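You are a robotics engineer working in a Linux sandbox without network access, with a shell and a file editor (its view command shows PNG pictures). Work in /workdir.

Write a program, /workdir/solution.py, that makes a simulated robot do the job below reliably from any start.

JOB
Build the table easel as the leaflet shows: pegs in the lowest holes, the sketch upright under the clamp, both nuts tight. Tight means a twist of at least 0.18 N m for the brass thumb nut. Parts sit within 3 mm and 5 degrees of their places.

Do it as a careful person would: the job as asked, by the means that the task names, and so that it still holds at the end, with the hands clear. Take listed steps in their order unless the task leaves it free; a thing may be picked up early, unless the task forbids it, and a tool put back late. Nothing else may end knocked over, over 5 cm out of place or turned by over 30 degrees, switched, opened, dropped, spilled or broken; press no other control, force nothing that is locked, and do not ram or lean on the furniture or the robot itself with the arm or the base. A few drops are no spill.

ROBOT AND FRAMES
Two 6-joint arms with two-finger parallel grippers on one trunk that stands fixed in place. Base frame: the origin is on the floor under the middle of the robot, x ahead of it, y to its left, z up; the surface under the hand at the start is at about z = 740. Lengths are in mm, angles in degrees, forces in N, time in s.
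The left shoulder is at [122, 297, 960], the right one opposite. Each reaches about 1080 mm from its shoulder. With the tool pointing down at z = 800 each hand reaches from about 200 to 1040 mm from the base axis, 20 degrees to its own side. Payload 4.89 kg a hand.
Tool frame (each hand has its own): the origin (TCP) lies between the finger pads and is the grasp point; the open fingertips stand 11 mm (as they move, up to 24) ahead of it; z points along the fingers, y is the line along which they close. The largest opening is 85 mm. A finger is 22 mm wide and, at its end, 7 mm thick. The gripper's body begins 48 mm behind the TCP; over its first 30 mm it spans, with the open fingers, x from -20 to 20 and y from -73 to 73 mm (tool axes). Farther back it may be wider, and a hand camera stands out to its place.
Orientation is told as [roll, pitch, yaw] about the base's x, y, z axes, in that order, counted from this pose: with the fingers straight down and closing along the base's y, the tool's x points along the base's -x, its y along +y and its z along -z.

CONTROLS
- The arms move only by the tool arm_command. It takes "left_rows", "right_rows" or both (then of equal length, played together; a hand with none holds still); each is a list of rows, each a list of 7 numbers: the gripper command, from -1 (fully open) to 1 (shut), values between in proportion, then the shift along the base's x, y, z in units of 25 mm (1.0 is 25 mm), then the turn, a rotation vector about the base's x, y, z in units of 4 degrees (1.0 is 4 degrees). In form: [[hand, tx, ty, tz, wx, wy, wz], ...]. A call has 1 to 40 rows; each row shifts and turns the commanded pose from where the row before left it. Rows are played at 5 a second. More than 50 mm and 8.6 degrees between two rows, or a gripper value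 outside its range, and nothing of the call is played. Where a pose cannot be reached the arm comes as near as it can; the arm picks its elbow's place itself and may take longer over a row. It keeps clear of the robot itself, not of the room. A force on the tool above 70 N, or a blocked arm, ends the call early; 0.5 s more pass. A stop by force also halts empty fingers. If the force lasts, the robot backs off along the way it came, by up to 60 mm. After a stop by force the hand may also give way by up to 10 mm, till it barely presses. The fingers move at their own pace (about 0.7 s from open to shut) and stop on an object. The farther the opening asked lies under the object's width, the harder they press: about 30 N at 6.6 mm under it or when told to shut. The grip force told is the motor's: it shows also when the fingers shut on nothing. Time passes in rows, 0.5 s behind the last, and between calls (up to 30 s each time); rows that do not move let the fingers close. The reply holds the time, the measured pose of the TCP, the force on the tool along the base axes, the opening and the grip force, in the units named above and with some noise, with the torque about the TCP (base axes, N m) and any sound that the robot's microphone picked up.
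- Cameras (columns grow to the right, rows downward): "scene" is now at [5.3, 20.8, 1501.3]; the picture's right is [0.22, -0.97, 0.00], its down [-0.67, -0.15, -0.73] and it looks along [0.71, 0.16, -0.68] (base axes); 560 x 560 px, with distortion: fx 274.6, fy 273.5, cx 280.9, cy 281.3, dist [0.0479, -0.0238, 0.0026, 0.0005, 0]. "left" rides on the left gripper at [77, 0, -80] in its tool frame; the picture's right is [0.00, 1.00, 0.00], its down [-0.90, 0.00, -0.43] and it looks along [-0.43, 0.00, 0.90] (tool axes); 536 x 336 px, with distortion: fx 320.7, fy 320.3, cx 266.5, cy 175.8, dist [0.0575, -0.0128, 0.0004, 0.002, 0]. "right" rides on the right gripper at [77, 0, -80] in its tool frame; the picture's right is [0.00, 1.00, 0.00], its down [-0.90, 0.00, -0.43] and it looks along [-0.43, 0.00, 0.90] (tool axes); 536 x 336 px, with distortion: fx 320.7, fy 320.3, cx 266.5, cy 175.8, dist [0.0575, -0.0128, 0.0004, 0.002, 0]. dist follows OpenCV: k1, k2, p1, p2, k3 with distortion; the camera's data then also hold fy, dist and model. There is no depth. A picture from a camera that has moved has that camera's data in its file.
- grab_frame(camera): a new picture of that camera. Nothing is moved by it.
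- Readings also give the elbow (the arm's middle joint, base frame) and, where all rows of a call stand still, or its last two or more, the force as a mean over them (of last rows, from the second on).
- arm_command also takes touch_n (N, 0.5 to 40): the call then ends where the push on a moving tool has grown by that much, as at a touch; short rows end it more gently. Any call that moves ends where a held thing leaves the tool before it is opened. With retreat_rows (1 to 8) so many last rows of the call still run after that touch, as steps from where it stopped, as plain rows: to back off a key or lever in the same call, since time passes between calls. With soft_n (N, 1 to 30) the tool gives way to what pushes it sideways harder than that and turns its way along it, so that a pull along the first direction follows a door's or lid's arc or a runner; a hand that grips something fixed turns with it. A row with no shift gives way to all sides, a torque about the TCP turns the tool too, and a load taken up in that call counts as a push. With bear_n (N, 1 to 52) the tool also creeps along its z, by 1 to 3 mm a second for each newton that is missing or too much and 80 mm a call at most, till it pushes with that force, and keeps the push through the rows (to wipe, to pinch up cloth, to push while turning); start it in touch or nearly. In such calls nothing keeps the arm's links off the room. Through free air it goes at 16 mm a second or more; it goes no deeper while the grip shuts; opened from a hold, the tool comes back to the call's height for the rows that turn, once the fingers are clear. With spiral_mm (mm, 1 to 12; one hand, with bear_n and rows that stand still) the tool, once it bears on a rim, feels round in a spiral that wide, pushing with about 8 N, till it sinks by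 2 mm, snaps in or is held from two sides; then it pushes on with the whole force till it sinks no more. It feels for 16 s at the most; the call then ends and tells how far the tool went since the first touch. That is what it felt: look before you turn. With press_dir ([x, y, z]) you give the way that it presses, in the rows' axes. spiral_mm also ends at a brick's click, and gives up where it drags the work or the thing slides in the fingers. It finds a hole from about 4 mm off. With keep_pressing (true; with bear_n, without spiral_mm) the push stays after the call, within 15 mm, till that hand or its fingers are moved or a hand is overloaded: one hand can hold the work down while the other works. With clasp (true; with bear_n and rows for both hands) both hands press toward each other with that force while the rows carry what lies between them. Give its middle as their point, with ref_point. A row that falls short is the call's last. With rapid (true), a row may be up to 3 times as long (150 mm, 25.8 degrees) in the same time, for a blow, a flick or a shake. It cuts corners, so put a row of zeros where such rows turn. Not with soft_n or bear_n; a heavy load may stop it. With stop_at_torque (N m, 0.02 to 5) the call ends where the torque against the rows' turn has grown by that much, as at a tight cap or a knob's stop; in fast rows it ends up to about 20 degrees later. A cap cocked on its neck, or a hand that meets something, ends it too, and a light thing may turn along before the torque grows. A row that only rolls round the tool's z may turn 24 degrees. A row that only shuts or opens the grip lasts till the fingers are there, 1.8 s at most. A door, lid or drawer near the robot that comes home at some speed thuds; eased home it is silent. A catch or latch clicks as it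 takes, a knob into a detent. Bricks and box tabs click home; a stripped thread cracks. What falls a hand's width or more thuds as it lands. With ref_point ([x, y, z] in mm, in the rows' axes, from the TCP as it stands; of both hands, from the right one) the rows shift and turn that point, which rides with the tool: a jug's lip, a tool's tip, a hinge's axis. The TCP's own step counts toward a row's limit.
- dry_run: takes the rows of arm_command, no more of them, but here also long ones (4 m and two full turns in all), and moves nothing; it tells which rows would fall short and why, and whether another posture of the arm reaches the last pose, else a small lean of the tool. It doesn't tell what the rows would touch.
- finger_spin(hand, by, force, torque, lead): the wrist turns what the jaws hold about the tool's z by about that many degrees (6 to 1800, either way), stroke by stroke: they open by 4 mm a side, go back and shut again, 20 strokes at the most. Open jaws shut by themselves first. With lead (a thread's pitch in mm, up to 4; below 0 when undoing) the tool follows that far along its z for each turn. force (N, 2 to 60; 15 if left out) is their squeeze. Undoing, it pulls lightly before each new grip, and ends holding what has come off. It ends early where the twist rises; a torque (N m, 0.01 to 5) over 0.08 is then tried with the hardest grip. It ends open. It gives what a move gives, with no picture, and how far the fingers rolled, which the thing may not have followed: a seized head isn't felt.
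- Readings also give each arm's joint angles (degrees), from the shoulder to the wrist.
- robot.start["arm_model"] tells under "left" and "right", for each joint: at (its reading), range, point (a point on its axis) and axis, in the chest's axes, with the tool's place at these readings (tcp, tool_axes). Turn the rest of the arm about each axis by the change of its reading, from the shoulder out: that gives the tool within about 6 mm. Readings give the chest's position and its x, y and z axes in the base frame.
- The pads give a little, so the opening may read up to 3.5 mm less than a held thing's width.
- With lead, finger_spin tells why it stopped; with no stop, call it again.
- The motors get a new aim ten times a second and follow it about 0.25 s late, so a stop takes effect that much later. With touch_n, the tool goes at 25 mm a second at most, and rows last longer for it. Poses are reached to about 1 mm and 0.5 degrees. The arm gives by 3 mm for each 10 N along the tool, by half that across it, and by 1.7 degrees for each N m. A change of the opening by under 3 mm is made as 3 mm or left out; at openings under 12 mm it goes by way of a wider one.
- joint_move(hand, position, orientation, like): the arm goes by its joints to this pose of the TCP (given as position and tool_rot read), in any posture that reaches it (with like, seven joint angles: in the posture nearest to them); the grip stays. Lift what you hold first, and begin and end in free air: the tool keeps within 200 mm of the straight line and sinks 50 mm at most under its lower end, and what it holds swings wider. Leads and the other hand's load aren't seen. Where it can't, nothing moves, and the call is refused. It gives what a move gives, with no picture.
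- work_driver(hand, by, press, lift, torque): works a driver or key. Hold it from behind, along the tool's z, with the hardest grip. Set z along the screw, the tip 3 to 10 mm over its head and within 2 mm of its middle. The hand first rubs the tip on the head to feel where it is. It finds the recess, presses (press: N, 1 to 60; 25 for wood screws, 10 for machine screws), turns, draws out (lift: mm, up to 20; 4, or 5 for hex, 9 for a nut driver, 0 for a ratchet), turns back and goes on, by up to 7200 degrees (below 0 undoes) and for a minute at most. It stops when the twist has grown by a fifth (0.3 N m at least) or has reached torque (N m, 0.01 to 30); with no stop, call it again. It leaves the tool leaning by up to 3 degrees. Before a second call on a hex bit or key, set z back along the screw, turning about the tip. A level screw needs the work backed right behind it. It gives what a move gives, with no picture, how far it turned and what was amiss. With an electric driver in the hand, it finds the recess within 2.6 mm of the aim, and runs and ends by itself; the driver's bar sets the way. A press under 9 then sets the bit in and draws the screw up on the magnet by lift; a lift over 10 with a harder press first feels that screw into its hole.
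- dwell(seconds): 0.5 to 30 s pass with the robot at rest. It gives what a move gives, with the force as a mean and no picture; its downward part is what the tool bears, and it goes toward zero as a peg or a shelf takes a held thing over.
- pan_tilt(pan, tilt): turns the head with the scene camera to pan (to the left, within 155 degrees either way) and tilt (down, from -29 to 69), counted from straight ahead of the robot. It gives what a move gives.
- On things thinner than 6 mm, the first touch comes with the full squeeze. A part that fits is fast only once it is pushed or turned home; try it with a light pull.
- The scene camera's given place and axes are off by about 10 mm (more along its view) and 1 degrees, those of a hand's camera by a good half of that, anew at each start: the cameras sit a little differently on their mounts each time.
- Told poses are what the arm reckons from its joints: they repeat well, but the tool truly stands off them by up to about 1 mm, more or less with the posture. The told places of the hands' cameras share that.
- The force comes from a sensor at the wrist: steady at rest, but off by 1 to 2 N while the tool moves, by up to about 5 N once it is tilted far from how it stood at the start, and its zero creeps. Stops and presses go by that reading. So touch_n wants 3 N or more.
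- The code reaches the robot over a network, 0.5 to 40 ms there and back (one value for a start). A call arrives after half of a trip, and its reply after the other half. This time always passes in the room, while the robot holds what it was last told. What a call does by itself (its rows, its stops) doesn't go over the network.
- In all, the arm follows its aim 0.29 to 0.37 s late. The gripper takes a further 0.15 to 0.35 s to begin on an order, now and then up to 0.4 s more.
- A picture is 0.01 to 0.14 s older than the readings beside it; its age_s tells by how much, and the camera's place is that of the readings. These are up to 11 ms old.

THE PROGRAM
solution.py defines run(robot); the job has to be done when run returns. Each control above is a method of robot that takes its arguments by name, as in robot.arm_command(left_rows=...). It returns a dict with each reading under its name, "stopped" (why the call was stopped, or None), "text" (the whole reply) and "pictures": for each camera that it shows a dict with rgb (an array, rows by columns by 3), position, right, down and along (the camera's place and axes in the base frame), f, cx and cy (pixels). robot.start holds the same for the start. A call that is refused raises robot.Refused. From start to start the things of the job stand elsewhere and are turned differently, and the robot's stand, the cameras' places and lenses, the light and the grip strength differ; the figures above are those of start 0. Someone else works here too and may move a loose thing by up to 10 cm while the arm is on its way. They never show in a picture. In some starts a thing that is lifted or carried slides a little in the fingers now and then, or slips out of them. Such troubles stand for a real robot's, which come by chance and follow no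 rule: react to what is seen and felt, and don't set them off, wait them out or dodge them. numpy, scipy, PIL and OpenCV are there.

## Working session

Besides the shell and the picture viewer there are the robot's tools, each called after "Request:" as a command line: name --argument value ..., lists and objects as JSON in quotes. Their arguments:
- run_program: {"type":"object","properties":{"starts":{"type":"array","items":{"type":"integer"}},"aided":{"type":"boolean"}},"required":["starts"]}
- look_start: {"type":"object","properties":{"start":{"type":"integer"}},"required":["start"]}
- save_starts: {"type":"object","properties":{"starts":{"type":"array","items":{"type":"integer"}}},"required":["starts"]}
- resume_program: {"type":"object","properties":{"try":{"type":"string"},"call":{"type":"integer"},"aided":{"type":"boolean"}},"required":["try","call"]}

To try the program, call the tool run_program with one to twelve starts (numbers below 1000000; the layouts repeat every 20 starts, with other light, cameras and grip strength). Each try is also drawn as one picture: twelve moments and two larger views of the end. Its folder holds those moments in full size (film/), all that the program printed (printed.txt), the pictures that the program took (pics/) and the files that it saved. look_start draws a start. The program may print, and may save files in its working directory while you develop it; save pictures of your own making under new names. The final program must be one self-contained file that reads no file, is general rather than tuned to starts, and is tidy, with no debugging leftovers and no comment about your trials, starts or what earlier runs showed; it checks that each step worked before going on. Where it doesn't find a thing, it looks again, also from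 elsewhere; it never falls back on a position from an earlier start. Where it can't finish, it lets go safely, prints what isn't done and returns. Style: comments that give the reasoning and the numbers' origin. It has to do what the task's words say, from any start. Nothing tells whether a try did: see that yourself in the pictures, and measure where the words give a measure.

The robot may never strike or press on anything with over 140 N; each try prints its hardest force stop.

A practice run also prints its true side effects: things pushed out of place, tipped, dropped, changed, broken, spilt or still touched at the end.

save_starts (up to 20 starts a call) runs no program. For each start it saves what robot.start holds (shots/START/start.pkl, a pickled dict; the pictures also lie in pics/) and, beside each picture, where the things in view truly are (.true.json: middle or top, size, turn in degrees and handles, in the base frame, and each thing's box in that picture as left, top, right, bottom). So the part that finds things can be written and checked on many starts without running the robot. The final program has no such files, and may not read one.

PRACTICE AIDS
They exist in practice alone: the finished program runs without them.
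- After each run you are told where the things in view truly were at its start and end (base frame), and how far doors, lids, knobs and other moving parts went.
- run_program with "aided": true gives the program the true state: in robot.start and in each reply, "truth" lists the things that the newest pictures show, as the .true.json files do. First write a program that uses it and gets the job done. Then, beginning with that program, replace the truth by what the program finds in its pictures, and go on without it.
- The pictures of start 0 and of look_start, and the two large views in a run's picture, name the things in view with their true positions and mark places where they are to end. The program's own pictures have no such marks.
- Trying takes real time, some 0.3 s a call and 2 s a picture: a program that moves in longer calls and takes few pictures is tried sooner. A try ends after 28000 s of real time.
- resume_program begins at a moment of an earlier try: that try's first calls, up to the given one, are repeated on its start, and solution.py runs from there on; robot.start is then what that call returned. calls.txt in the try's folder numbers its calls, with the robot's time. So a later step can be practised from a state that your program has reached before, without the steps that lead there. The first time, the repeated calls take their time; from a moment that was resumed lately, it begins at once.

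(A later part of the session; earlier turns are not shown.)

View /workdir/runs/075_start227/film.png

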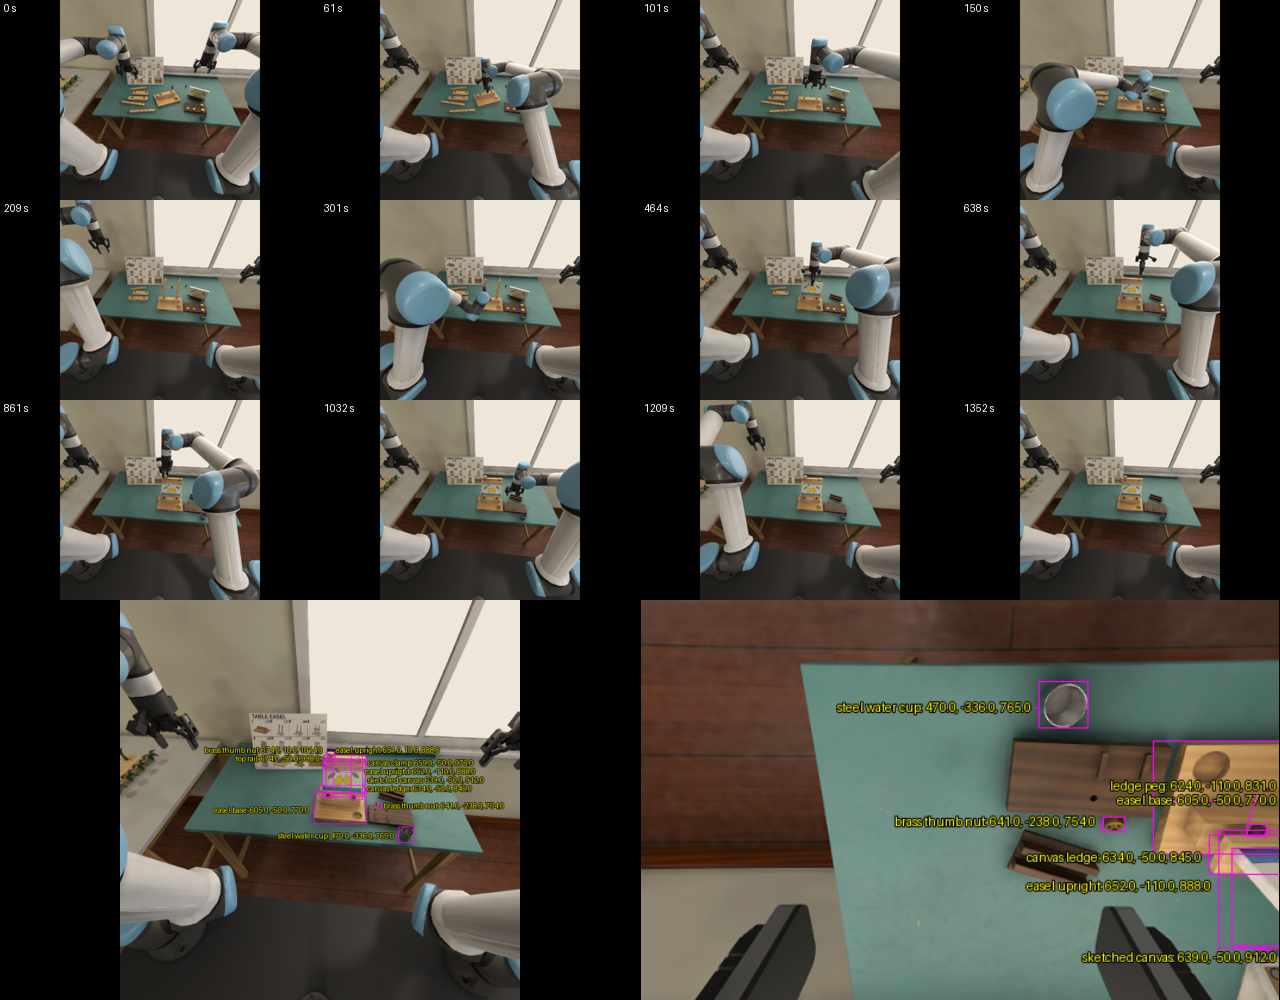

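View /workdir/runs/075_start229/film.png

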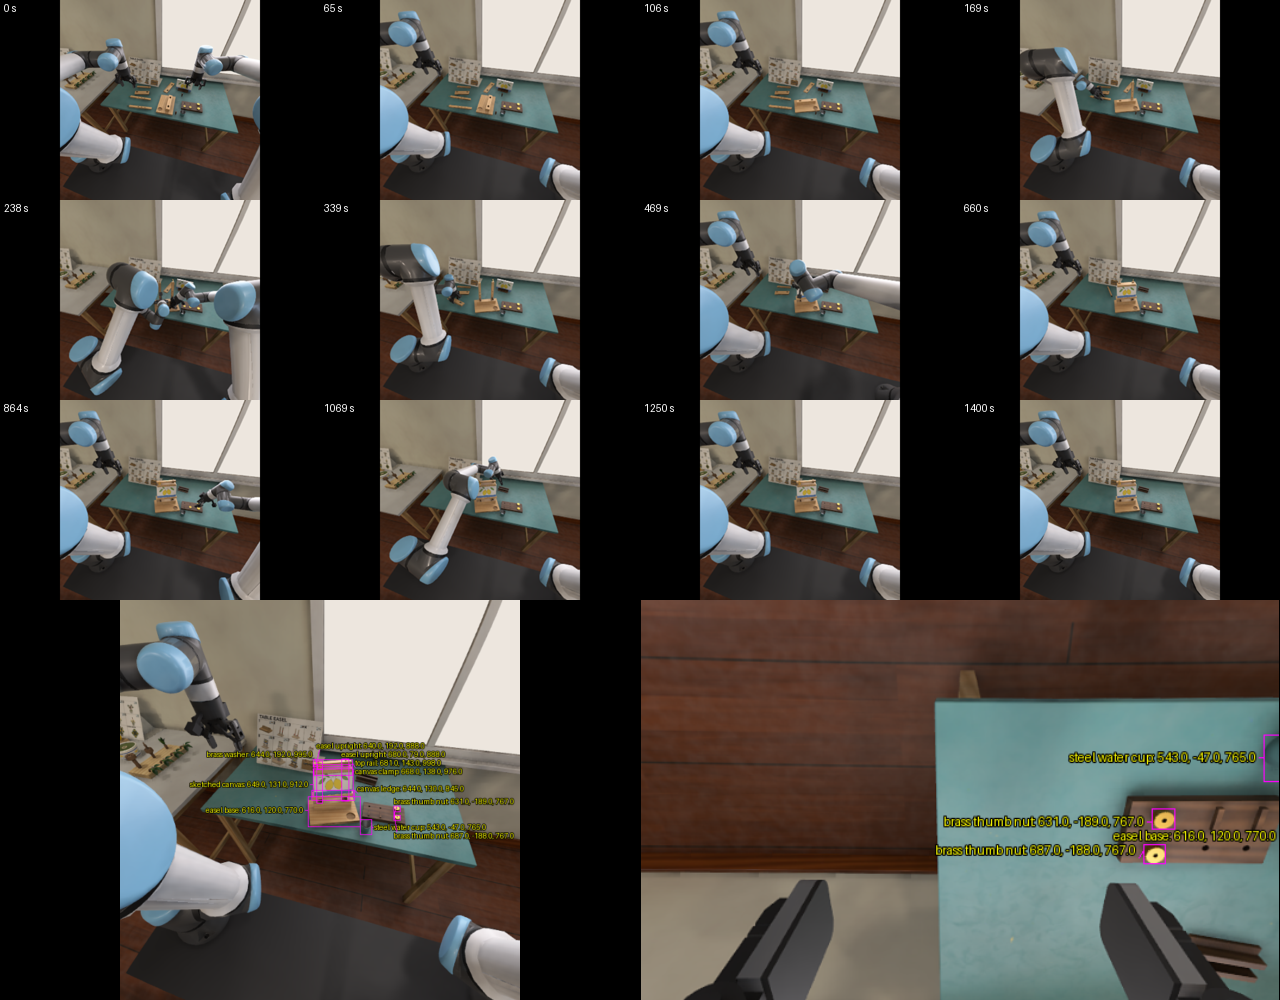

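```bash
cd /workdir/dev; cat p7_sight.py; cat p3_parts.py
```

```text
# ---------------------------------------------------------------------------
# Finding things: by colour in a plan of the table, then exactly by their edges.
# ---------------------------------------------------------------------------
TEAL, GREY, WOOD, DARK, BRASS, FOUND, UNKNOWN = range(7)
# How far a resting thing's pose may be off, in mm and degrees. From afar, its height is better
# taken from what it lies on; close up, the arm's own error of up to 1 mm shows in it.
FROM_AFAR = (10, 10, 1e-3, 1e-3, 1e-3, 5)
CLOSE_UP = (10, 10, 0.7, 1e-3, 1e-3, 5)

# Kind: colour, the heights it may lie at, and the ways it can rest. The first of each is
# how the kit is laid out; the others count once the thing has fallen or is missed.
# Big things come first, as what they cover is left out of the search for the next.
LOOKS = {
    "base": (WOOD, [0], [shift()]),
    "leaflet": (GREY, [0], [shift()]),
    "canvas": (GREY, [8, 0], [shift(), rx(90), rx(-90)]),
    "block": (DARK, [0], [shift()]),
    "ledge": (WOOD, [0], [shift(), rx(173), rx(90), rx(-90), ry(90), ry(-90)]),
    "clamp": (WOOD, [0], [shift(), FLIP, rx(90), rx(-90), ry(90), ry(-90)]),
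    "upright": (WOOD, [0], [ry(90) @ rz(90), ry(90)]),
    "rail": (WOOD, [0], [shift(), rx(90), ry(90)]),
    "cup": (GREY, [0], [shift(), FLIP, ry(86.3)]),
    "nut": (BRASS, [20, 0], [shift(), FLIP, ry(90)]),
    "washer": (BRASS, [28, 20, 0], [shift()]),
    "peg": (DARK, [0, 20], [shift(), ry(90)]),
}


def colours(view):
    """Each pixel's colour class. Against the table top, the first two tints are about
    (0.32, 0) for white and steel, (0.52, -0.33) for beech, (0.56, -0.22) for walnut and
    (0.58, -0.8) for brass; beech is lighter than the table and walnut darker."""
    red, blue, light = np.moveaxis(view.tints() - view.arm.teal, 2, 0)
    bare = np.hypot(red, blue) < 0.1
    light = light - (np.median(light[bare]) if bare.mean() > 0.03 else 0)     # the exposure follows the view
    # Where red is overexposed, the other two tints have to tell what is not table.
    red = np.where((view.rgb[..., 0] > 250) & ((blue < -0.15) | (light > 0.25)), np.maximum(red, 0.4), red)
    warm = (red > 0.2) & (blue < -0.22 * red)
    return np.select([view.blind, warm & (blue < -0.55), warm & (light > -0.15), warm, red > 0.18],
                     [UNKNOWN, BRASS, WOOD, DARK, GREY], TEAL).astype(np.uint8)


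def share(traces):
    """The share of the edge points that have a step within a pixel."""
    return sum(t.worth[np.abs(t.miss) < 1].sum() for t in traces) / (sum(t.worth.sum() for t in traces) + 3)


def fit(views, things, pivot, sigma, screens=(), reaches=(8, 4, 2.5)):
    """The move, along and about the pivot's axes, that lays the things on their edges
    together, and the share of the edges that are then met."""
    def move(x):
        return pivot @ twist(x) @ inv(pivot)

    pairs = list(itertools.product(views, things))
    x, traces = adjust([(v, t.shape, [*screens, *(s for o in things if o is not t for s in o.solids())])
                        for v, t in pairs],
                       lambda x: [inv(v.pose) @ move(x) @ t.pose for v, t in pairs], sigma, reaches)
    return move(x), share(traces)


def sketch_seen(views, pose):
    """From -1 to 1: whether the canvas's front shows the yellow lemons over the blue band.
    Its edges look the same from all sides, so this tells its front and its top."""
    votes = []
    for view in views:
        if unit(apply(inv(pose), view.pose[:3, 3]))[1] < -0.2:
            blue = view.tints()[..., 1] - view.arm.teal[1]
            for xs, z, low, high in (((-35, -20, 15, 30), 52, -9, -0.4), ((-80, -70, 70, 80), 9, 0.15, 9)):
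                uv = view.project(apply(pose, [(x, -8, z) for x in xs]))
                votes += [low < blue[int(v), int(u)] < high for u, v in uv[view.shows(uv)]]
    return (2 * sum(votes) - len(votes)) / (len(votes) + 2)


def figure(kind, rest):
    """A resting thing from above: its pose under the middle of its biggest solid's top,
    and that top's length, width and height."""
    if kind == "leaflet":       # it slopes, so only the strip along its foot is at one height
        return shift(0, -20, 0), 425, 40, 10
    solids = placed(SHAPES[kind], rest)
    floor = min(corners(*s)[:, 2].min() for s in solids)
    points = corners(*max(solids, key=lambda s: round(np.prod(s[1]))))
    length, width = np.ptp(points[:, :2], axis=0)
    if kind in ROUND and abs(rest[2, 2]) > 0.9:     # from the inscribed square to one of equal area
        length = width = 1.26 * width
    return moved(rest, [*-points[:, :2].mean(0), -floor]), length, width, points[:, 2].max() - floor


def distinct(found, apart):
    """Of rows (score, place, ...), best first, those that lie apart from all better ones."""
    kept = []
    for row in sorted(found, key=lambda row: -row[0]):
        if all(np.hypot(*(row[1] - other[1])[:2, 3]) > apart for other in kept):
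            kept.append(row)
    return kept


def locate(views, kind, places, screens):
    """How a fallen thing lies over one of the places on the table: the share of its edges met,
    and its pose. It may lean on something, but needs 0.08 more of its edges to be believed so."""
    def trial(place, rest, leaning):
        under = figure(kind, rest)[0]
        sigma = (10, 10, 6, 12, 12, 12) if leaning else (10, 10, 0.7, 1e-3, 1e-3, 12)
        move, edges = fit(views, [Thing(kind, place @ under)], place, sigma, screens, (14, 8, 4, 2.5))
        pose = move @ place @ under
        middle = Thing(kind, pose).middle()
        buried = hidden(middle[None], middle + Z, screens)[0]
        sketch = sketch_seen(views, pose) if kind == "canvas" else 0
        return edges - 0.08 * leaning - buried + 0.2 * sketch, pose, move @ place, rest

    _, heights, rests = LOOKS[kind]
    found = [trial(place @ shift(0, 0, lift) @ rz(yaw), rest, False)
             for place, lift, rest in itertools.product(places, {0, 20, *heights}, rests)
             for yaw in range(0, 360, 180 if kind not in ROUND else 360 if abs(rest[2, 2]) > 0.9 else 30)]
    found.sort(key=lambda row: -row[0])
    tilts = [shift()] + [turn(sign * np.array(v)) for sign in (-1, 1) for v in ((16, 0, 0), (0, 6, 0), (0, 14, 0))]
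    found += [trial(level, tilt @ rest, True) for _, _, level, rest in found[:4] for tilt in tilts]
    return max(found, key=lambda row: row[0])[:2]


class Plan:
    """The table from above, pieced together from several views."""
    CELL = 2.0
    XS, YS = np.arange(300, 1260, CELL), np.arange(-760, 840, CELL)

    def __init__(self, views, table):
        self.views, self.table = views, table
        self.labels = [colours(v) for v in views]
        # The table top is the hull of the biggest teal patch; all beside it is left out.
        patches, n = ndimage.label(ndimage.binary_opening(self.layer({TEAL: 1}, 0) > 0.5, iterations=3))
        if not n:
            raise Trouble("the table is not in view")
        cells = np.argwhere(patches == 1 + np.bincount(patches.ravel())[1:].argmax())
        self.top = cv2.convexHull(cells.astype(np.int32))[:, 0] * self.CELL + [self.XS[0], self.YS[0]]
        for view, label in zip(views, self.labels):
            hits = view.at_height(np.indices(label.shape[::-1]).T, table)
            label[(inset(self.top, hits[:, :2]) < 0).reshape(label.shape)] = UNKNOWN

    def layer(self, worth, height):
        """For each cell at that height, the mean worth of the colours that the views show;
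        those worth None are left out."""
        worth = np.array([worth.get(colour, 0) for colour in range(UNKNOWN)] + [None], np.float32)
        coarse = [axis.reshape(-1, 8).mean(1) for axis in (self.XS, self.YS)]
        grid = np.stack(np.meshgrid(*coarse, self.table + height, indexing="ij"), -1).reshape(-1, 3)
        votes, seen = 0.0, 0.0
        for view, label in zip(self.views, self.labels):
            uv = view.project(grid).astype(np.float32).reshape(len(coarse[0]), -1, 2)
            cells = cv2.remap(label, cv2.resize(uv, (len(self.YS), len(self.XS))), None, cv2.INTER_NEAREST,
                              borderValue=UNKNOWN)
            votes, seen = votes + np.nan_to_num(worth)[cells], seen + np.isfinite(worth)[cells]
        return (votes / (seen + 0.2)).astype(np.float32)

    def search(self, colour, length, width, height):
        """Up to four places where a patch of that colour and size stands out from a 6 mm band
        round it, each with a score that is 1 for a full patch on the bare table."""
        # What is found already may hide a thing, but for brass it is rather the ground under
        # it. Where brass mirrors the lamp, it is as pale as beech.
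        others = {FOUND: -0.5, DARK: -0.5, WOOD: 0.25} if colour == BRASS else {FOUND: None}
        layer = self.layer({**others, TEAL: -0.5, colour: 0.5}, height)
        space = min(2 + 0.1 * width, 8)
        sizes = [tuple(int((s + 2 * g) / self.CELL) | 1 for s in (width, length)) for g in (0, space, space + 6)]
        areas = np.prod(sizes, axis=1).astype(np.float32)
        side = int(np.hypot(*layer.shape))
        peaks = []
        for yaw in np.arange(0, 180, 4) if length > 1.3 * width else [0]:
            M = cv2.getRotationMatrix2D((layer.shape[1] / 2, layer.shape[0] / 2), -yaw, 1)
            M[:, 2] += (side - np.array(layer.shape[::-1])) / 2
            turned = cv2.warpAffine(layer, M, (side, side))
            inner, middle, outer = (cv2.boxFilter(turned, -1, s, normalize=False) for s in sizes)
            scores = inner / areas[0] - (outer - middle) / (areas[2] - areas[1])
            for _ in range(4):
                _, score, _, at = cv2.minMaxLoc(scores)
                cv2.circle(scores, at, sizes[1][0], -1, -1)
                j, i = cv2.invertAffineTransform(M) @ [*at, 1]
                place = shift(self.XS[0] + i * self.CELL, self.YS[0] + j * self.CELL, self.table) @ rz(yaw)
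                peaks.append((score, place))
        least = max(0.12, 0.75 * max(score for score, _ in peaks))
        return distinct([peak for peak in peaks if peak[0] > least], 0.5 * length)[:4]

    def candidates(self, kind, anywhere):
        """Likely poses of a thing: the patch's score and place, and the pose under it."""
        colour, heights, rests = LOOKS[kind]
        for lift, rest in itertools.product(*([heights, rests] if anywhere else [heights[:1], rests[:1]])):
            under, length, width, height = figure(kind, rest)
            for score, place in self.search(colour, length, width, lift + height):
                for yaw in (0, 180) if length > 1.3 * width else [0]:
                    yield score, place @ rz(yaw) @ shift(0, 0, lift), under

    def find(self, kind, screens, anywhere=False):
        """Where a thing may be, best first: a merit from 0 to 1, the place, and its pose there."""
        found = []
        for score, place, under in self.candidates(kind, anywhere):
            move, edges = fit(self.views, [Thing(kind, place @ under)], place, FROM_AFAR, screens)
            place = move @ place
            sketch = sketch_seen(self.views, place @ under) if kind == "canvas" else 0
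            found.append((np.sqrt(score * edges) + 0.2 * sketch, place, place @ under))
        return distinct(found, 40)

    def brass(self, pose):
        """How much of a 12 mm square, 6 mm over the pose, shows brass."""
        i, j = ((pose[:2, 3] - [self.XS[0], self.YS[0]]) / self.CELL).astype(int)
        return self.layer({BRASS: 1, FOUND: None}, pose[2, 3] + 6 - self.table)[i - 3:i + 4, j - 3:j + 4].mean()

    def strike_out(self, thing):
        """Leave out of further searches what a found thing covers, but for what lies on the
        block or on the front of the base."""
        for view, label in zip(self.views, self.labels):
            own = view.covered(thing.solids(), 3)
            if thing.kind == "block":
                own &= label == DARK
            if thing.kind == "base":
                own &= (label == WOOD) | ~view.covered([(thing.pose @ shift(0, -36, PLATE), (116, 40, 1))], 0)
            label[own] = FOUND


def inset(polygon, points):
    """How far each point lies inside a convex polygon that runs anticlockwise."""
    inward = unit(np.roll(polygon, -1, 0) - polygon)[:, ::-1] * [-1, 1]
    return (points @ inward.T - (polygon * inward).sum(1)).min(1)


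def calibrate(arm, views, base, screens=()):
    """Measure the camera's mount and the base's pose together from views of the base, and
    in a second round also from the finger pads, which tie the camera to the TCP. Each view
    may be off by the arm's own error: 0.5 mm and 0.1 degrees. Returns the base's pose and
    the share of its edges that were met."""
    pads = [(copy.copy(v), pad_shape(v.width), ()) for v in views]
    for view, _, _ in pads:
        view.blind = np.zeros_like(view.blind)

    def base_at(x):
        return base @ shift(*x[6:9]) @ rz(x[9])

    def poses(x):
        camera = arm.mount @ twist(x[:6])
        return [inv(v.tool @ twist(slip) @ camera) @ base_at(x)
                for v, slip in zip(views, x[10:].reshape(-1, 6))] + [inv(camera)] * len(pads)

    def by_pads(mount):
        x, traces = adjust(pads, lambda x: [inv(moved(mount, x))] * len(pads), [3, 3, 3], (6, 3, 2.5))
        return share(traces), moved(mount, x)

    sigma = [5, 5, 8, 0.8, 0.8, 0.8, 10, 10, 1.5, 3] + [0.5, 0.5, 0.5, 0.1, 0.1, 0.1] * len(views)
    for more, reaches in (([], (20, 14, 8, 4, 2.5)), (pads, (5, 2.5, 2.5))):
        if more:    # a pad has parallel edges 1 mm apart, so its fit starts from several sides
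            starts = [moved(arm.mount, step) for step in itertools.product((-2, 2), (0,), (-3, 0, 3))]
            arm.mount = max(map(by_pads, starts), key=lambda found: found[0])[1]
            for view in views:
                view.hang()
        x, traces = adjust([(v, SHAPES["base"], screens) for v in views] + more, poses, sigma, reaches)
        base, arm.mount = base_at(x), arm.mount @ twist(x[:6])
        for view in views:
            view.hang()
    log("  pads", share(traces[len(views):]))  #DEV
    return base, share(traces[:len(views)])


# ---------------------------------------------------------------------------
# The kit. Sizes were measured on the parts; places follow the leaflet.
# In each part's frame x runs along the easel's width, -y is the front and z is up.
# ---------------------------------------------------------------------------
SPAN = 60.0             # the uprights stand this far to each side of the middle
PLATE = 19.8            # the top of the base's plate, which stands on low feet
SOCKET_DEPTH = 36.0
POST = 235.0            # an upright's wood; its stud goes on to STUD_TIP
STUD_TIP = 257.0
LOW_HOLE = 68.0         # the lowest of three peg holes, 35 mm apart
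BOARD = 12.0            # thickness of ledge, clamp and rail
LEDGE_Z = LOW_HOLE + 7  # the ledge lies on the pegs' 14 mm heads
CANVAS = np.array([178.0, 16.0, 127.0])
SOCKETS = shift(0, 28.6, 57.3) @ rx(-10)            # top of the base's block, leaning back
FEET = SOCKETS @ shift(0, 0, -SOCKET_DEPTH)         # the sockets' floors
# A socket is 0.5 mm wider than its upright, which therefore sags back by 0.8 degrees more.
EASEL = FEET @ shift(0, 0, SOCKET_DEPTH / 2) @ rx(-0.8) @ shift(0, 0, -SOCKET_DEPTH / 2)
RECESS = shift(82, -50, PLATE)
FLIP = rx(180)
ROUND = ("peg", "washer", "nut", "cup")
SEATS = {                                           # where the block keeps its small parts
    "nut": [shift(60, -28, 20), shift(60, 28, 20)],
    "washer": [shift(-70, -24, 28), shift(-15, -24, 28)],
    "peg": [shift(-70, 24, 4), shift(-15, 24, 4)],
}


def base_shape():
    s = Shape()
    s.box((240, 160, 17), shift(0, 0, PLATE - 8.5))
    s.solids.append((shift(0, 0, 1.5), np.array([110.0, 70.0, 1.5])))
    s.box((190, 38, 44), SOCKETS @ shift(0, 0, -22), skip=("-z",))
    for side in (-1, 1):
        s.rim(SOCKETS @ shift(side * SPAN), 22.5, 16.5)
    s.ring(RECESS, 44.4)
    return s


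def upright_shape():
    s = Shape()
    s.box((22, 16, POST - 8), shift(0, 0, POST / 2), skip=("-z", "+z"))
    for z, up in ((0, -1), (POST, 1)):      # the ends have chamfers 2 mm wide and 4 mm high
        for side in (-1, 1):
            s.edge((-11, 8 * side, z - 4 * up), (11, 8 * side, z - 4 * up), side * Y, unit((0, 2 * side, up)), step=2)
            s.edge((11 * side, -8, z - 4 * up), (11 * side, 8, z - 4 * up), side * X, unit((2 * side, 0, up)), step=2)
            s.edge((-9, 6 * side, z), (9, 6 * side, z), up * Z, unit((0, 2 * side, up)), step=2)
            s.edge((9 * side, -6, z), (9 * side, 6, z), up * Z, unit((2 * side, 0, up)), step=2)
        s.solids.append((shift(0, 0, z - 2 * up), np.array([9.0, 6.0, 2.0])))
    for k in range(3):
        for side in (-1, 1):
            s.ring(shift(0, 8 * side, LOW_HOLE + 35 * k) @ rx(-90 * side), 8.2)
    s.round(shift(), POST, STUD_TIP - 1, 5.8)
    s.ring(shift(0, 0, STUD_TIP), 3.9, outer=True)      # the flat on the stud's chamfered tip
    s.solids.append((shift(0, 0, (POST + STUD_TIP) / 2 - 1), np.array([2.0, 2.0, 11.5])))
    return s


def slider_shape(length):
    """Ledge or clamp; the origin is on the board's underside, between the square holes."""
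    s = Shape()
    for side in (-1, 1):
        s.rim(shift(side * SPAN, 0, BOARD), 23, 17)
        s.rim(shift(side * SPAN) @ FLIP, 23, 17)
    if length == 200:       # the ledge: one lip, on top at the front
        s.box((length, 50, BOARD), shift(0, -9, 6), skip=("-y+z",))
        s.box((length, 3.8, 5.4), shift(0, -32, 14.7), skip=("-z",))
    else:                   # the clamp: two lips underneath
        s.box((length, 50, BOARD), shift(0, -9, 6), skip=("-y-z", "+y-z"))
        for y in (-32, 14):
            s.box((length, 3.8, 5.4), shift(0, y, -2.7), skip=("+z",))
    return s


def canvas_shape():
    """Close up, only an end of its top tells where it is lengthwise, so the ends get as many
    points as the long edges have worth."""
    s = plain_shape(CANVAS)
    for side in (-1, 1):
        s.edge(*(CANVAS * (side / 2, y, 1) for y in (-0.5, 0.5)), Z, side * X, step=0.9)
    return s


def rail_shape():
    s = Shape()
    s.box((170, 24, BOARD), shift(0, 0, 6))
    for side in (-1, 1):
        s.ring(shift(side * SPAN, 0, BOARD), 7.9)
        s.ring(shift(side * SPAN) @ FLIP, 7.9)
    return s


def turned_shape(*sections, bore=None):
    """A round part from (z0, z1, d0, d1) sections; its solids are the inscribed boxes."""
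    s = Shape()
    for z0, z1, d0, d1 in sections:
        if z1 - z0 > 3:
            s.round(shift(), z0, z1, d0, d1)
        s.ring(shift(0, 0, z0) @ FLIP, d0, outer=True)
        s.ring(shift(0, 0, z1), d1, outer=True)
        for a in (0, 30, 60):
            s.solids.append((shift(0, 0, (z0 + z1) / 2) @ rz(a), np.array([0.35 * d0, 0.35 * d0, (z1 - z0) / 2])))
    if bore:
        s.ring(shift(0, 0, sections[0][0]) @ FLIP, bore)
        s.ring(shift(0, 0, sections[-1][1]), bore)
    return s


def peg_shape():
    """The origin is at the tip of the 16 mm pin, which tapers over its first 2 mm."""
    s = turned_shape((1.7, 16, 7.7, 7.7), (16.4, 47.7, 13.7, 13.7))
    s.solids.append((shift(0, 0, 1), np.array([1.8, 1.8, 1.0])))
    return s


def cup_shape():
    s = turned_shape((0, 49.8, 41.5, 48))
    s.ring(shift(0, 0, 49.6), 45)
    s.solids += [(shift(0, 0, 37) @ rz(a), np.array([15.8, 15.8, 11.5])) for a in (0, 30, 60)]
    return s


def plain_shape(size, lift=0.0):
    s = Shape()
    s.box(size, shift(0, 0, lift + size[2] / 2))
    return s


def leaflet_shape():
    """A card that leans back by 32 degrees, and the foot plate behind it."""
    s = Shape()
    s.box((425, 2, 312), rx(-32) @ shift(0, 1, 156), skip=("+y",))
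    s.solids.append((shift(0, 75, 2), np.array([212.0, 75.0, 2.0])))
    return s


def block_shape():
    """The small parts' block, with a ridge under each washer."""
    s = plain_shape((200, 100, 20))
    s.solids += [(seat @ shift(0, 0, -4), np.array([4.0, 18.0, 4.0])) for seat in SEATS["washer"]]
    return s


def holder_shape():
    s = plain_shape((120, 70, 8))
    s.solids.append((shift(0, 0, 15), np.array([60.0, 16.0, 15.0])))
    return s


SHAPES = {
    "base": base_shape(),
    "upright": upright_shape(),
    "peg": peg_shape(),
    "ledge": slider_shape(200),
    "canvas": canvas_shape(),
    "clamp": slider_shape(164),
    "rail": rail_shape(),
    "washer": turned_shape((0, 2, 21, 21), bore=6.4),
    "nut": turned_shape((0, 4, 15, 15), (5, 15, 25.8, 25), bore=5.9),
    "cup": cup_shape(),
    "block": block_shape(),
    "holder": holder_shape(),
    "leaflet": leaflet_shape(),
}
```

```bash
cd /workdir/dev; cat z_state.py; echo ------; cat z_state2.py; echo -----; cat offline.py; echo ----; cat mont.py; echo; cat t_176.py; echo; awk '{print $1,$2,$4}' ../runs/075_start229/calls.txt | sed -n 395,520p | paste -sd' ' | sed 's/arm_command/A/g; s/grab_frame/G/g' | fold -w 200
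```

```text
# experiment: build the program's state in the middle of a try of a final build
def run(robot):
    job=Job(robot); DEV['W']=job
    (x,y,yaw),n=WHERE
    job.base=Thing('base',shift(x,y,740)@rz(yaw)); job.base.place=shift(); job.things=[job.base]
    for kind,place in STEPS[:n]:
        t=Thing(kind,job.base.pose@place); t.place=EASEL@inv(FEET)@place if kind=='upright' else place; t.pose=job.base.pose@t.place; job.things.append(t)
    job.things.append(Thing('unknown',shift(1130,0,740),plain_shape((640,1600,275))))
    for arm in job.arms: arm.opening=arm.width
    for arm in job.arms:
        job.park(job.other(arm))
        views=job.close_ups(arm,apply(job.base.pose,(0,0,30)),1.1)
        tints=np.vstack([v.tints()[~v.blind&(v.rgb[...,0]<250)] for v in views])
        arm.teal=np.median(tints[tints[:,0]<np.percentile(tints[:,0],15)+0.1],0)
        for _ in range(2):
            pose,edges=calibrate(arm,views,job.base.pose,job.solids([job.base]))
            log('cal',arm.side,len(views),edges,untwist(inv(CAMERA)@arm.mount),pose[:3,3])
            job.move_easel(pose@inv(job.base.pose))
    job.table=job.base.pose[2,3]
    job.things=job.built()
    checkpoint(job,10)
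    job.things.append(Thing('unknown',shift(1130,0,740),plain_shape((640,1600,275))))
    job.check_canvas(True)
    for arm in job.arms: job.park(arm)
    print(job.flaws)
------
# experiment: build the program's state in the middle of a try of a final build
def run(robot):
    job=Job(robot); DEV['W']=job
    (x,y,yaw),n=WHERE
    job.base=Thing('base',shift(x,y,740)@rz(yaw)); job.base.place=shift(); job.things=[job.base]
    for kind,place in STEPS[:n]:
        t=Thing(kind,job.base.pose@place); t.place=EASEL@inv(FEET)@place if kind=='upright' else place; t.pose=job.base.pose@t.place; job.things.append(t)
    job.things.append(Thing('unknown',shift(1130,0,740),plain_shape((640,1600,275))))
    for arm in job.arms: arm.opening=arm.width
    for arm in job.arms:
        job.park(job.other(arm))
        views=job.close_ups(arm,apply(job.base.pose,(0,0,30)),1.1)
        tints=np.vstack([v.tints()[~v.blind&(v.rgb[...,0]<250)] for v in views])
        arm.teal=np.median(tints[tints[:,0]<np.percentile(tints[:,0],15)+0.1],0)
        for _ in range(2):
            pose,edges=calibrate(arm,views,job.base.pose,job.solids([job.base]))
            log('cal',arm.side,len(views),edges,untwist(inv(CAMERA)@arm.mount),pose[:3,3])
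            job.move_easel(pose@inv(job.base.pose))
    job.table=job.base.pose[2,3]
    job.things=job.built()
    checkpoint(job,10)
    job.things.append(Thing('unknown',shift(1130,0,740),plain_shape((640,1600,275))))
    arm=job.arms[0]; canvas,clamp=job.built(["canvas"])+job.built(["clamp"]); job.check_canvas(True)
    for arm in job.arms:
        job.sight_easel(job.close_ups(arm,canvas.middle())); job.nudge(arm, clamp.pose @ shift(0, -24, BOARD) @ rz(180), 2); job.check_canvas(True)
    for arm in job.arms: job.park(arm)
    print(job.flaws)
-----
import pickle,glob,sys,os
class FakeRobot:
    class Refused(Exception): pass
    def __init__(s,n=0): s.start=pickle.load(open(f'/workdir/shots/{n}/start.pkl','rb'))
def load(*extra):
    g={}
    src=''.join(open(p).read() for p in sorted(glob.glob('/workdir/dev/p[0-9]*_*.py')))
    for e in extra: src+='\n\n'+open('/workdir/dev/'+e).read()
    open('/tmp/all_%d.py'%os.getpid(),'w').write(src)
    exec(compile(src,'/tmp/all_%d.py'%os.getpid(),'exec'),g); return g
def views(g,s,W):
    out=[]
    for d in pickle.load(open(glob.glob(f'/workdir/runs/01[45]_start{s}/survey.pkl')[0],'rb')):
        a=W.arms[d['side']=='right']; a.pose,a.width=d['tool'],d['width']
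        out.append(g['View'](dict(rgb=d['rgb'],f=d['f'][0],fy=d['f'][1],cx=d['c'][0],cy=d['c'][1],dist=d['dist']),a))
    return out
----
import sys,cv2,numpy as np
def mont(files,out,cols=3,scale=1.0,flip=True,crop=None,gain=1.0):
    ims=[]
    for f in files:
        im=cv2.imread(f) if isinstance(f,str) else f
        if flip: im=im[::-1,::-1]
        if crop: im=im[crop[1]:crop[3],crop[0]:crop[2]]
        im=cv2.resize(np.ascontiguousarray(im),None,fx=scale,fy=scale,interpolation=cv2.INTER_CUBIC if scale>=1 else cv2.INTER_AREA)
        im=np.clip(im*gain,0,255).astype(np.uint8)
        if isinstance(f,str): cv2.putText(im,f.split('/')[-1][:-4],(4,14),0,.5,(0,255,255),1)
        ims.append(im)
    H=max(i.shape[0] for i in ims);W=max(i.shape[1] for i in ims)
    ims=[cv2.copyMakeBorder(i,0,H-i.shape[0],0,W-i.shape[1],0) for i in ims]
    while len(ims)%cols: ims.append(np.zeros_like(ims[0]))
    cv2.imwrite(out,np.vstack([np.hstack(ims[i:i+cols]) for i in range(0,len(ims),cols)]))

from t_st import *
W=state('073_start176',109); k=W.loose('clamp')[0]
print(untwist(inv(W.base.pose)@k.pose))
for arm in W.arms:
    obs=W.obstacles(arm,[k],[W.other(arm).rest]); tab=Obstacles([],[],W.table)
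    for g in grips('clamp'):
        poses=[moved(k.pose@g.entry,(0,0,dz)) for dz in (0,25,HOVER)]
        if poses[0][2,2]>-0.4: continue
        r=[W.room_along(arm,poses[:1],obs,g.width,close=True),W.room_along(arm,poses,obs,g.width+9,close=True),W.room_along(arm,poses[:1],tab,g.width+9,close=True)]
        if r[0]>-5: print(arm.side,round(g.cost,1),g.width,g.entry[:3,3].round(),g.entry[:3,2].round(2),np.round(r,1))

395 692.1 G 396 696.9 A 397 698.6 A 398 700.5 A 399 706.0 A 400 706.0 G 401 709.1 A 402 711.1 A 403 712.8 A 404 719.6 A 405 719.6 G 406 721.9 A 407 721.9 G 408 724.1 A 409 725.4 A 410 726.3 A 411 727.
2 A 412 728.2 A 413 729.3 A 414 730.4 A 415 731.5 A 416 732.4 A 417 733.3 A 418 734.2 A 419 736.0 A 420 737.5 A 421 737.5 G 422 744.1 A 423 744.2 G 424 747.3 A 425 749.2 A 426 750.9 A 427 755.9 A 428 
755.9 G 429 758.0 A 430 758.0 G 431 760.2 A 432 760.2 G 433 762.2 A 434 762.2 G 435 763.4 A 436 764.7 A 437 765.8 A 438 766.7 A 439 767.6 A 440 768.6 A 441 769.5 A 442 770.6 A 443 771.7 A 444 772.8 A 
445 773.9 A 446 774.8 A 447 775.7 A 448 776.6 A 449 777.8 A 450 778.9 A 451 780.0 A 452 781.1 A 453 782.0 A 454 782.9 A 455 783.8 A 456 784.9 A 457 786.0 A 458 787.1 A 459 788.2 A 460 789.2 A 461 790.
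1 A 462 791.0 A 463 792.1 A 464 793.2 A 465 794.3 A 466 795.4 A 467 796.3 A 468 797.2 A 469 798.2 A 470 799.9 A 471 801.2 A 472 801.2 G 473 804.2 A 474 804.2 G 475 807.1 A 476 807.1 G 477 809.9 A 478 
809.9 G 479 812.2 A 480 812.2 G 481 814.6 A 482 814.6 G 483 818.1 A 484 820.0 A 485 820.0 G 486 822.1 A 487 822.2 G 488 825.1 A 489 825.1 G 490 828.0 A 491 828.1 G 492 830.0 A 493 830.0 G 494 832.8 A 
495 832.8 G 496 835.7 A 497 838.4 A 498 838.4 G 499 840.5 A 500 840.5 G 501 844.4 A 502 844.4 G 503 847.4 A 504 847.4 G 505 849.3 A 506 849.3 G 507 852.1 A 508 852.1 G 509 860.8 A 510 860.9 G 511 863.
8 A 512 863.8 G 513 866.5 A 514 866.6 G 515 868.9 A 516 868.9 G 517 871.2 A 518 871.3 G 519 876.8 A 520 882.1 A
```

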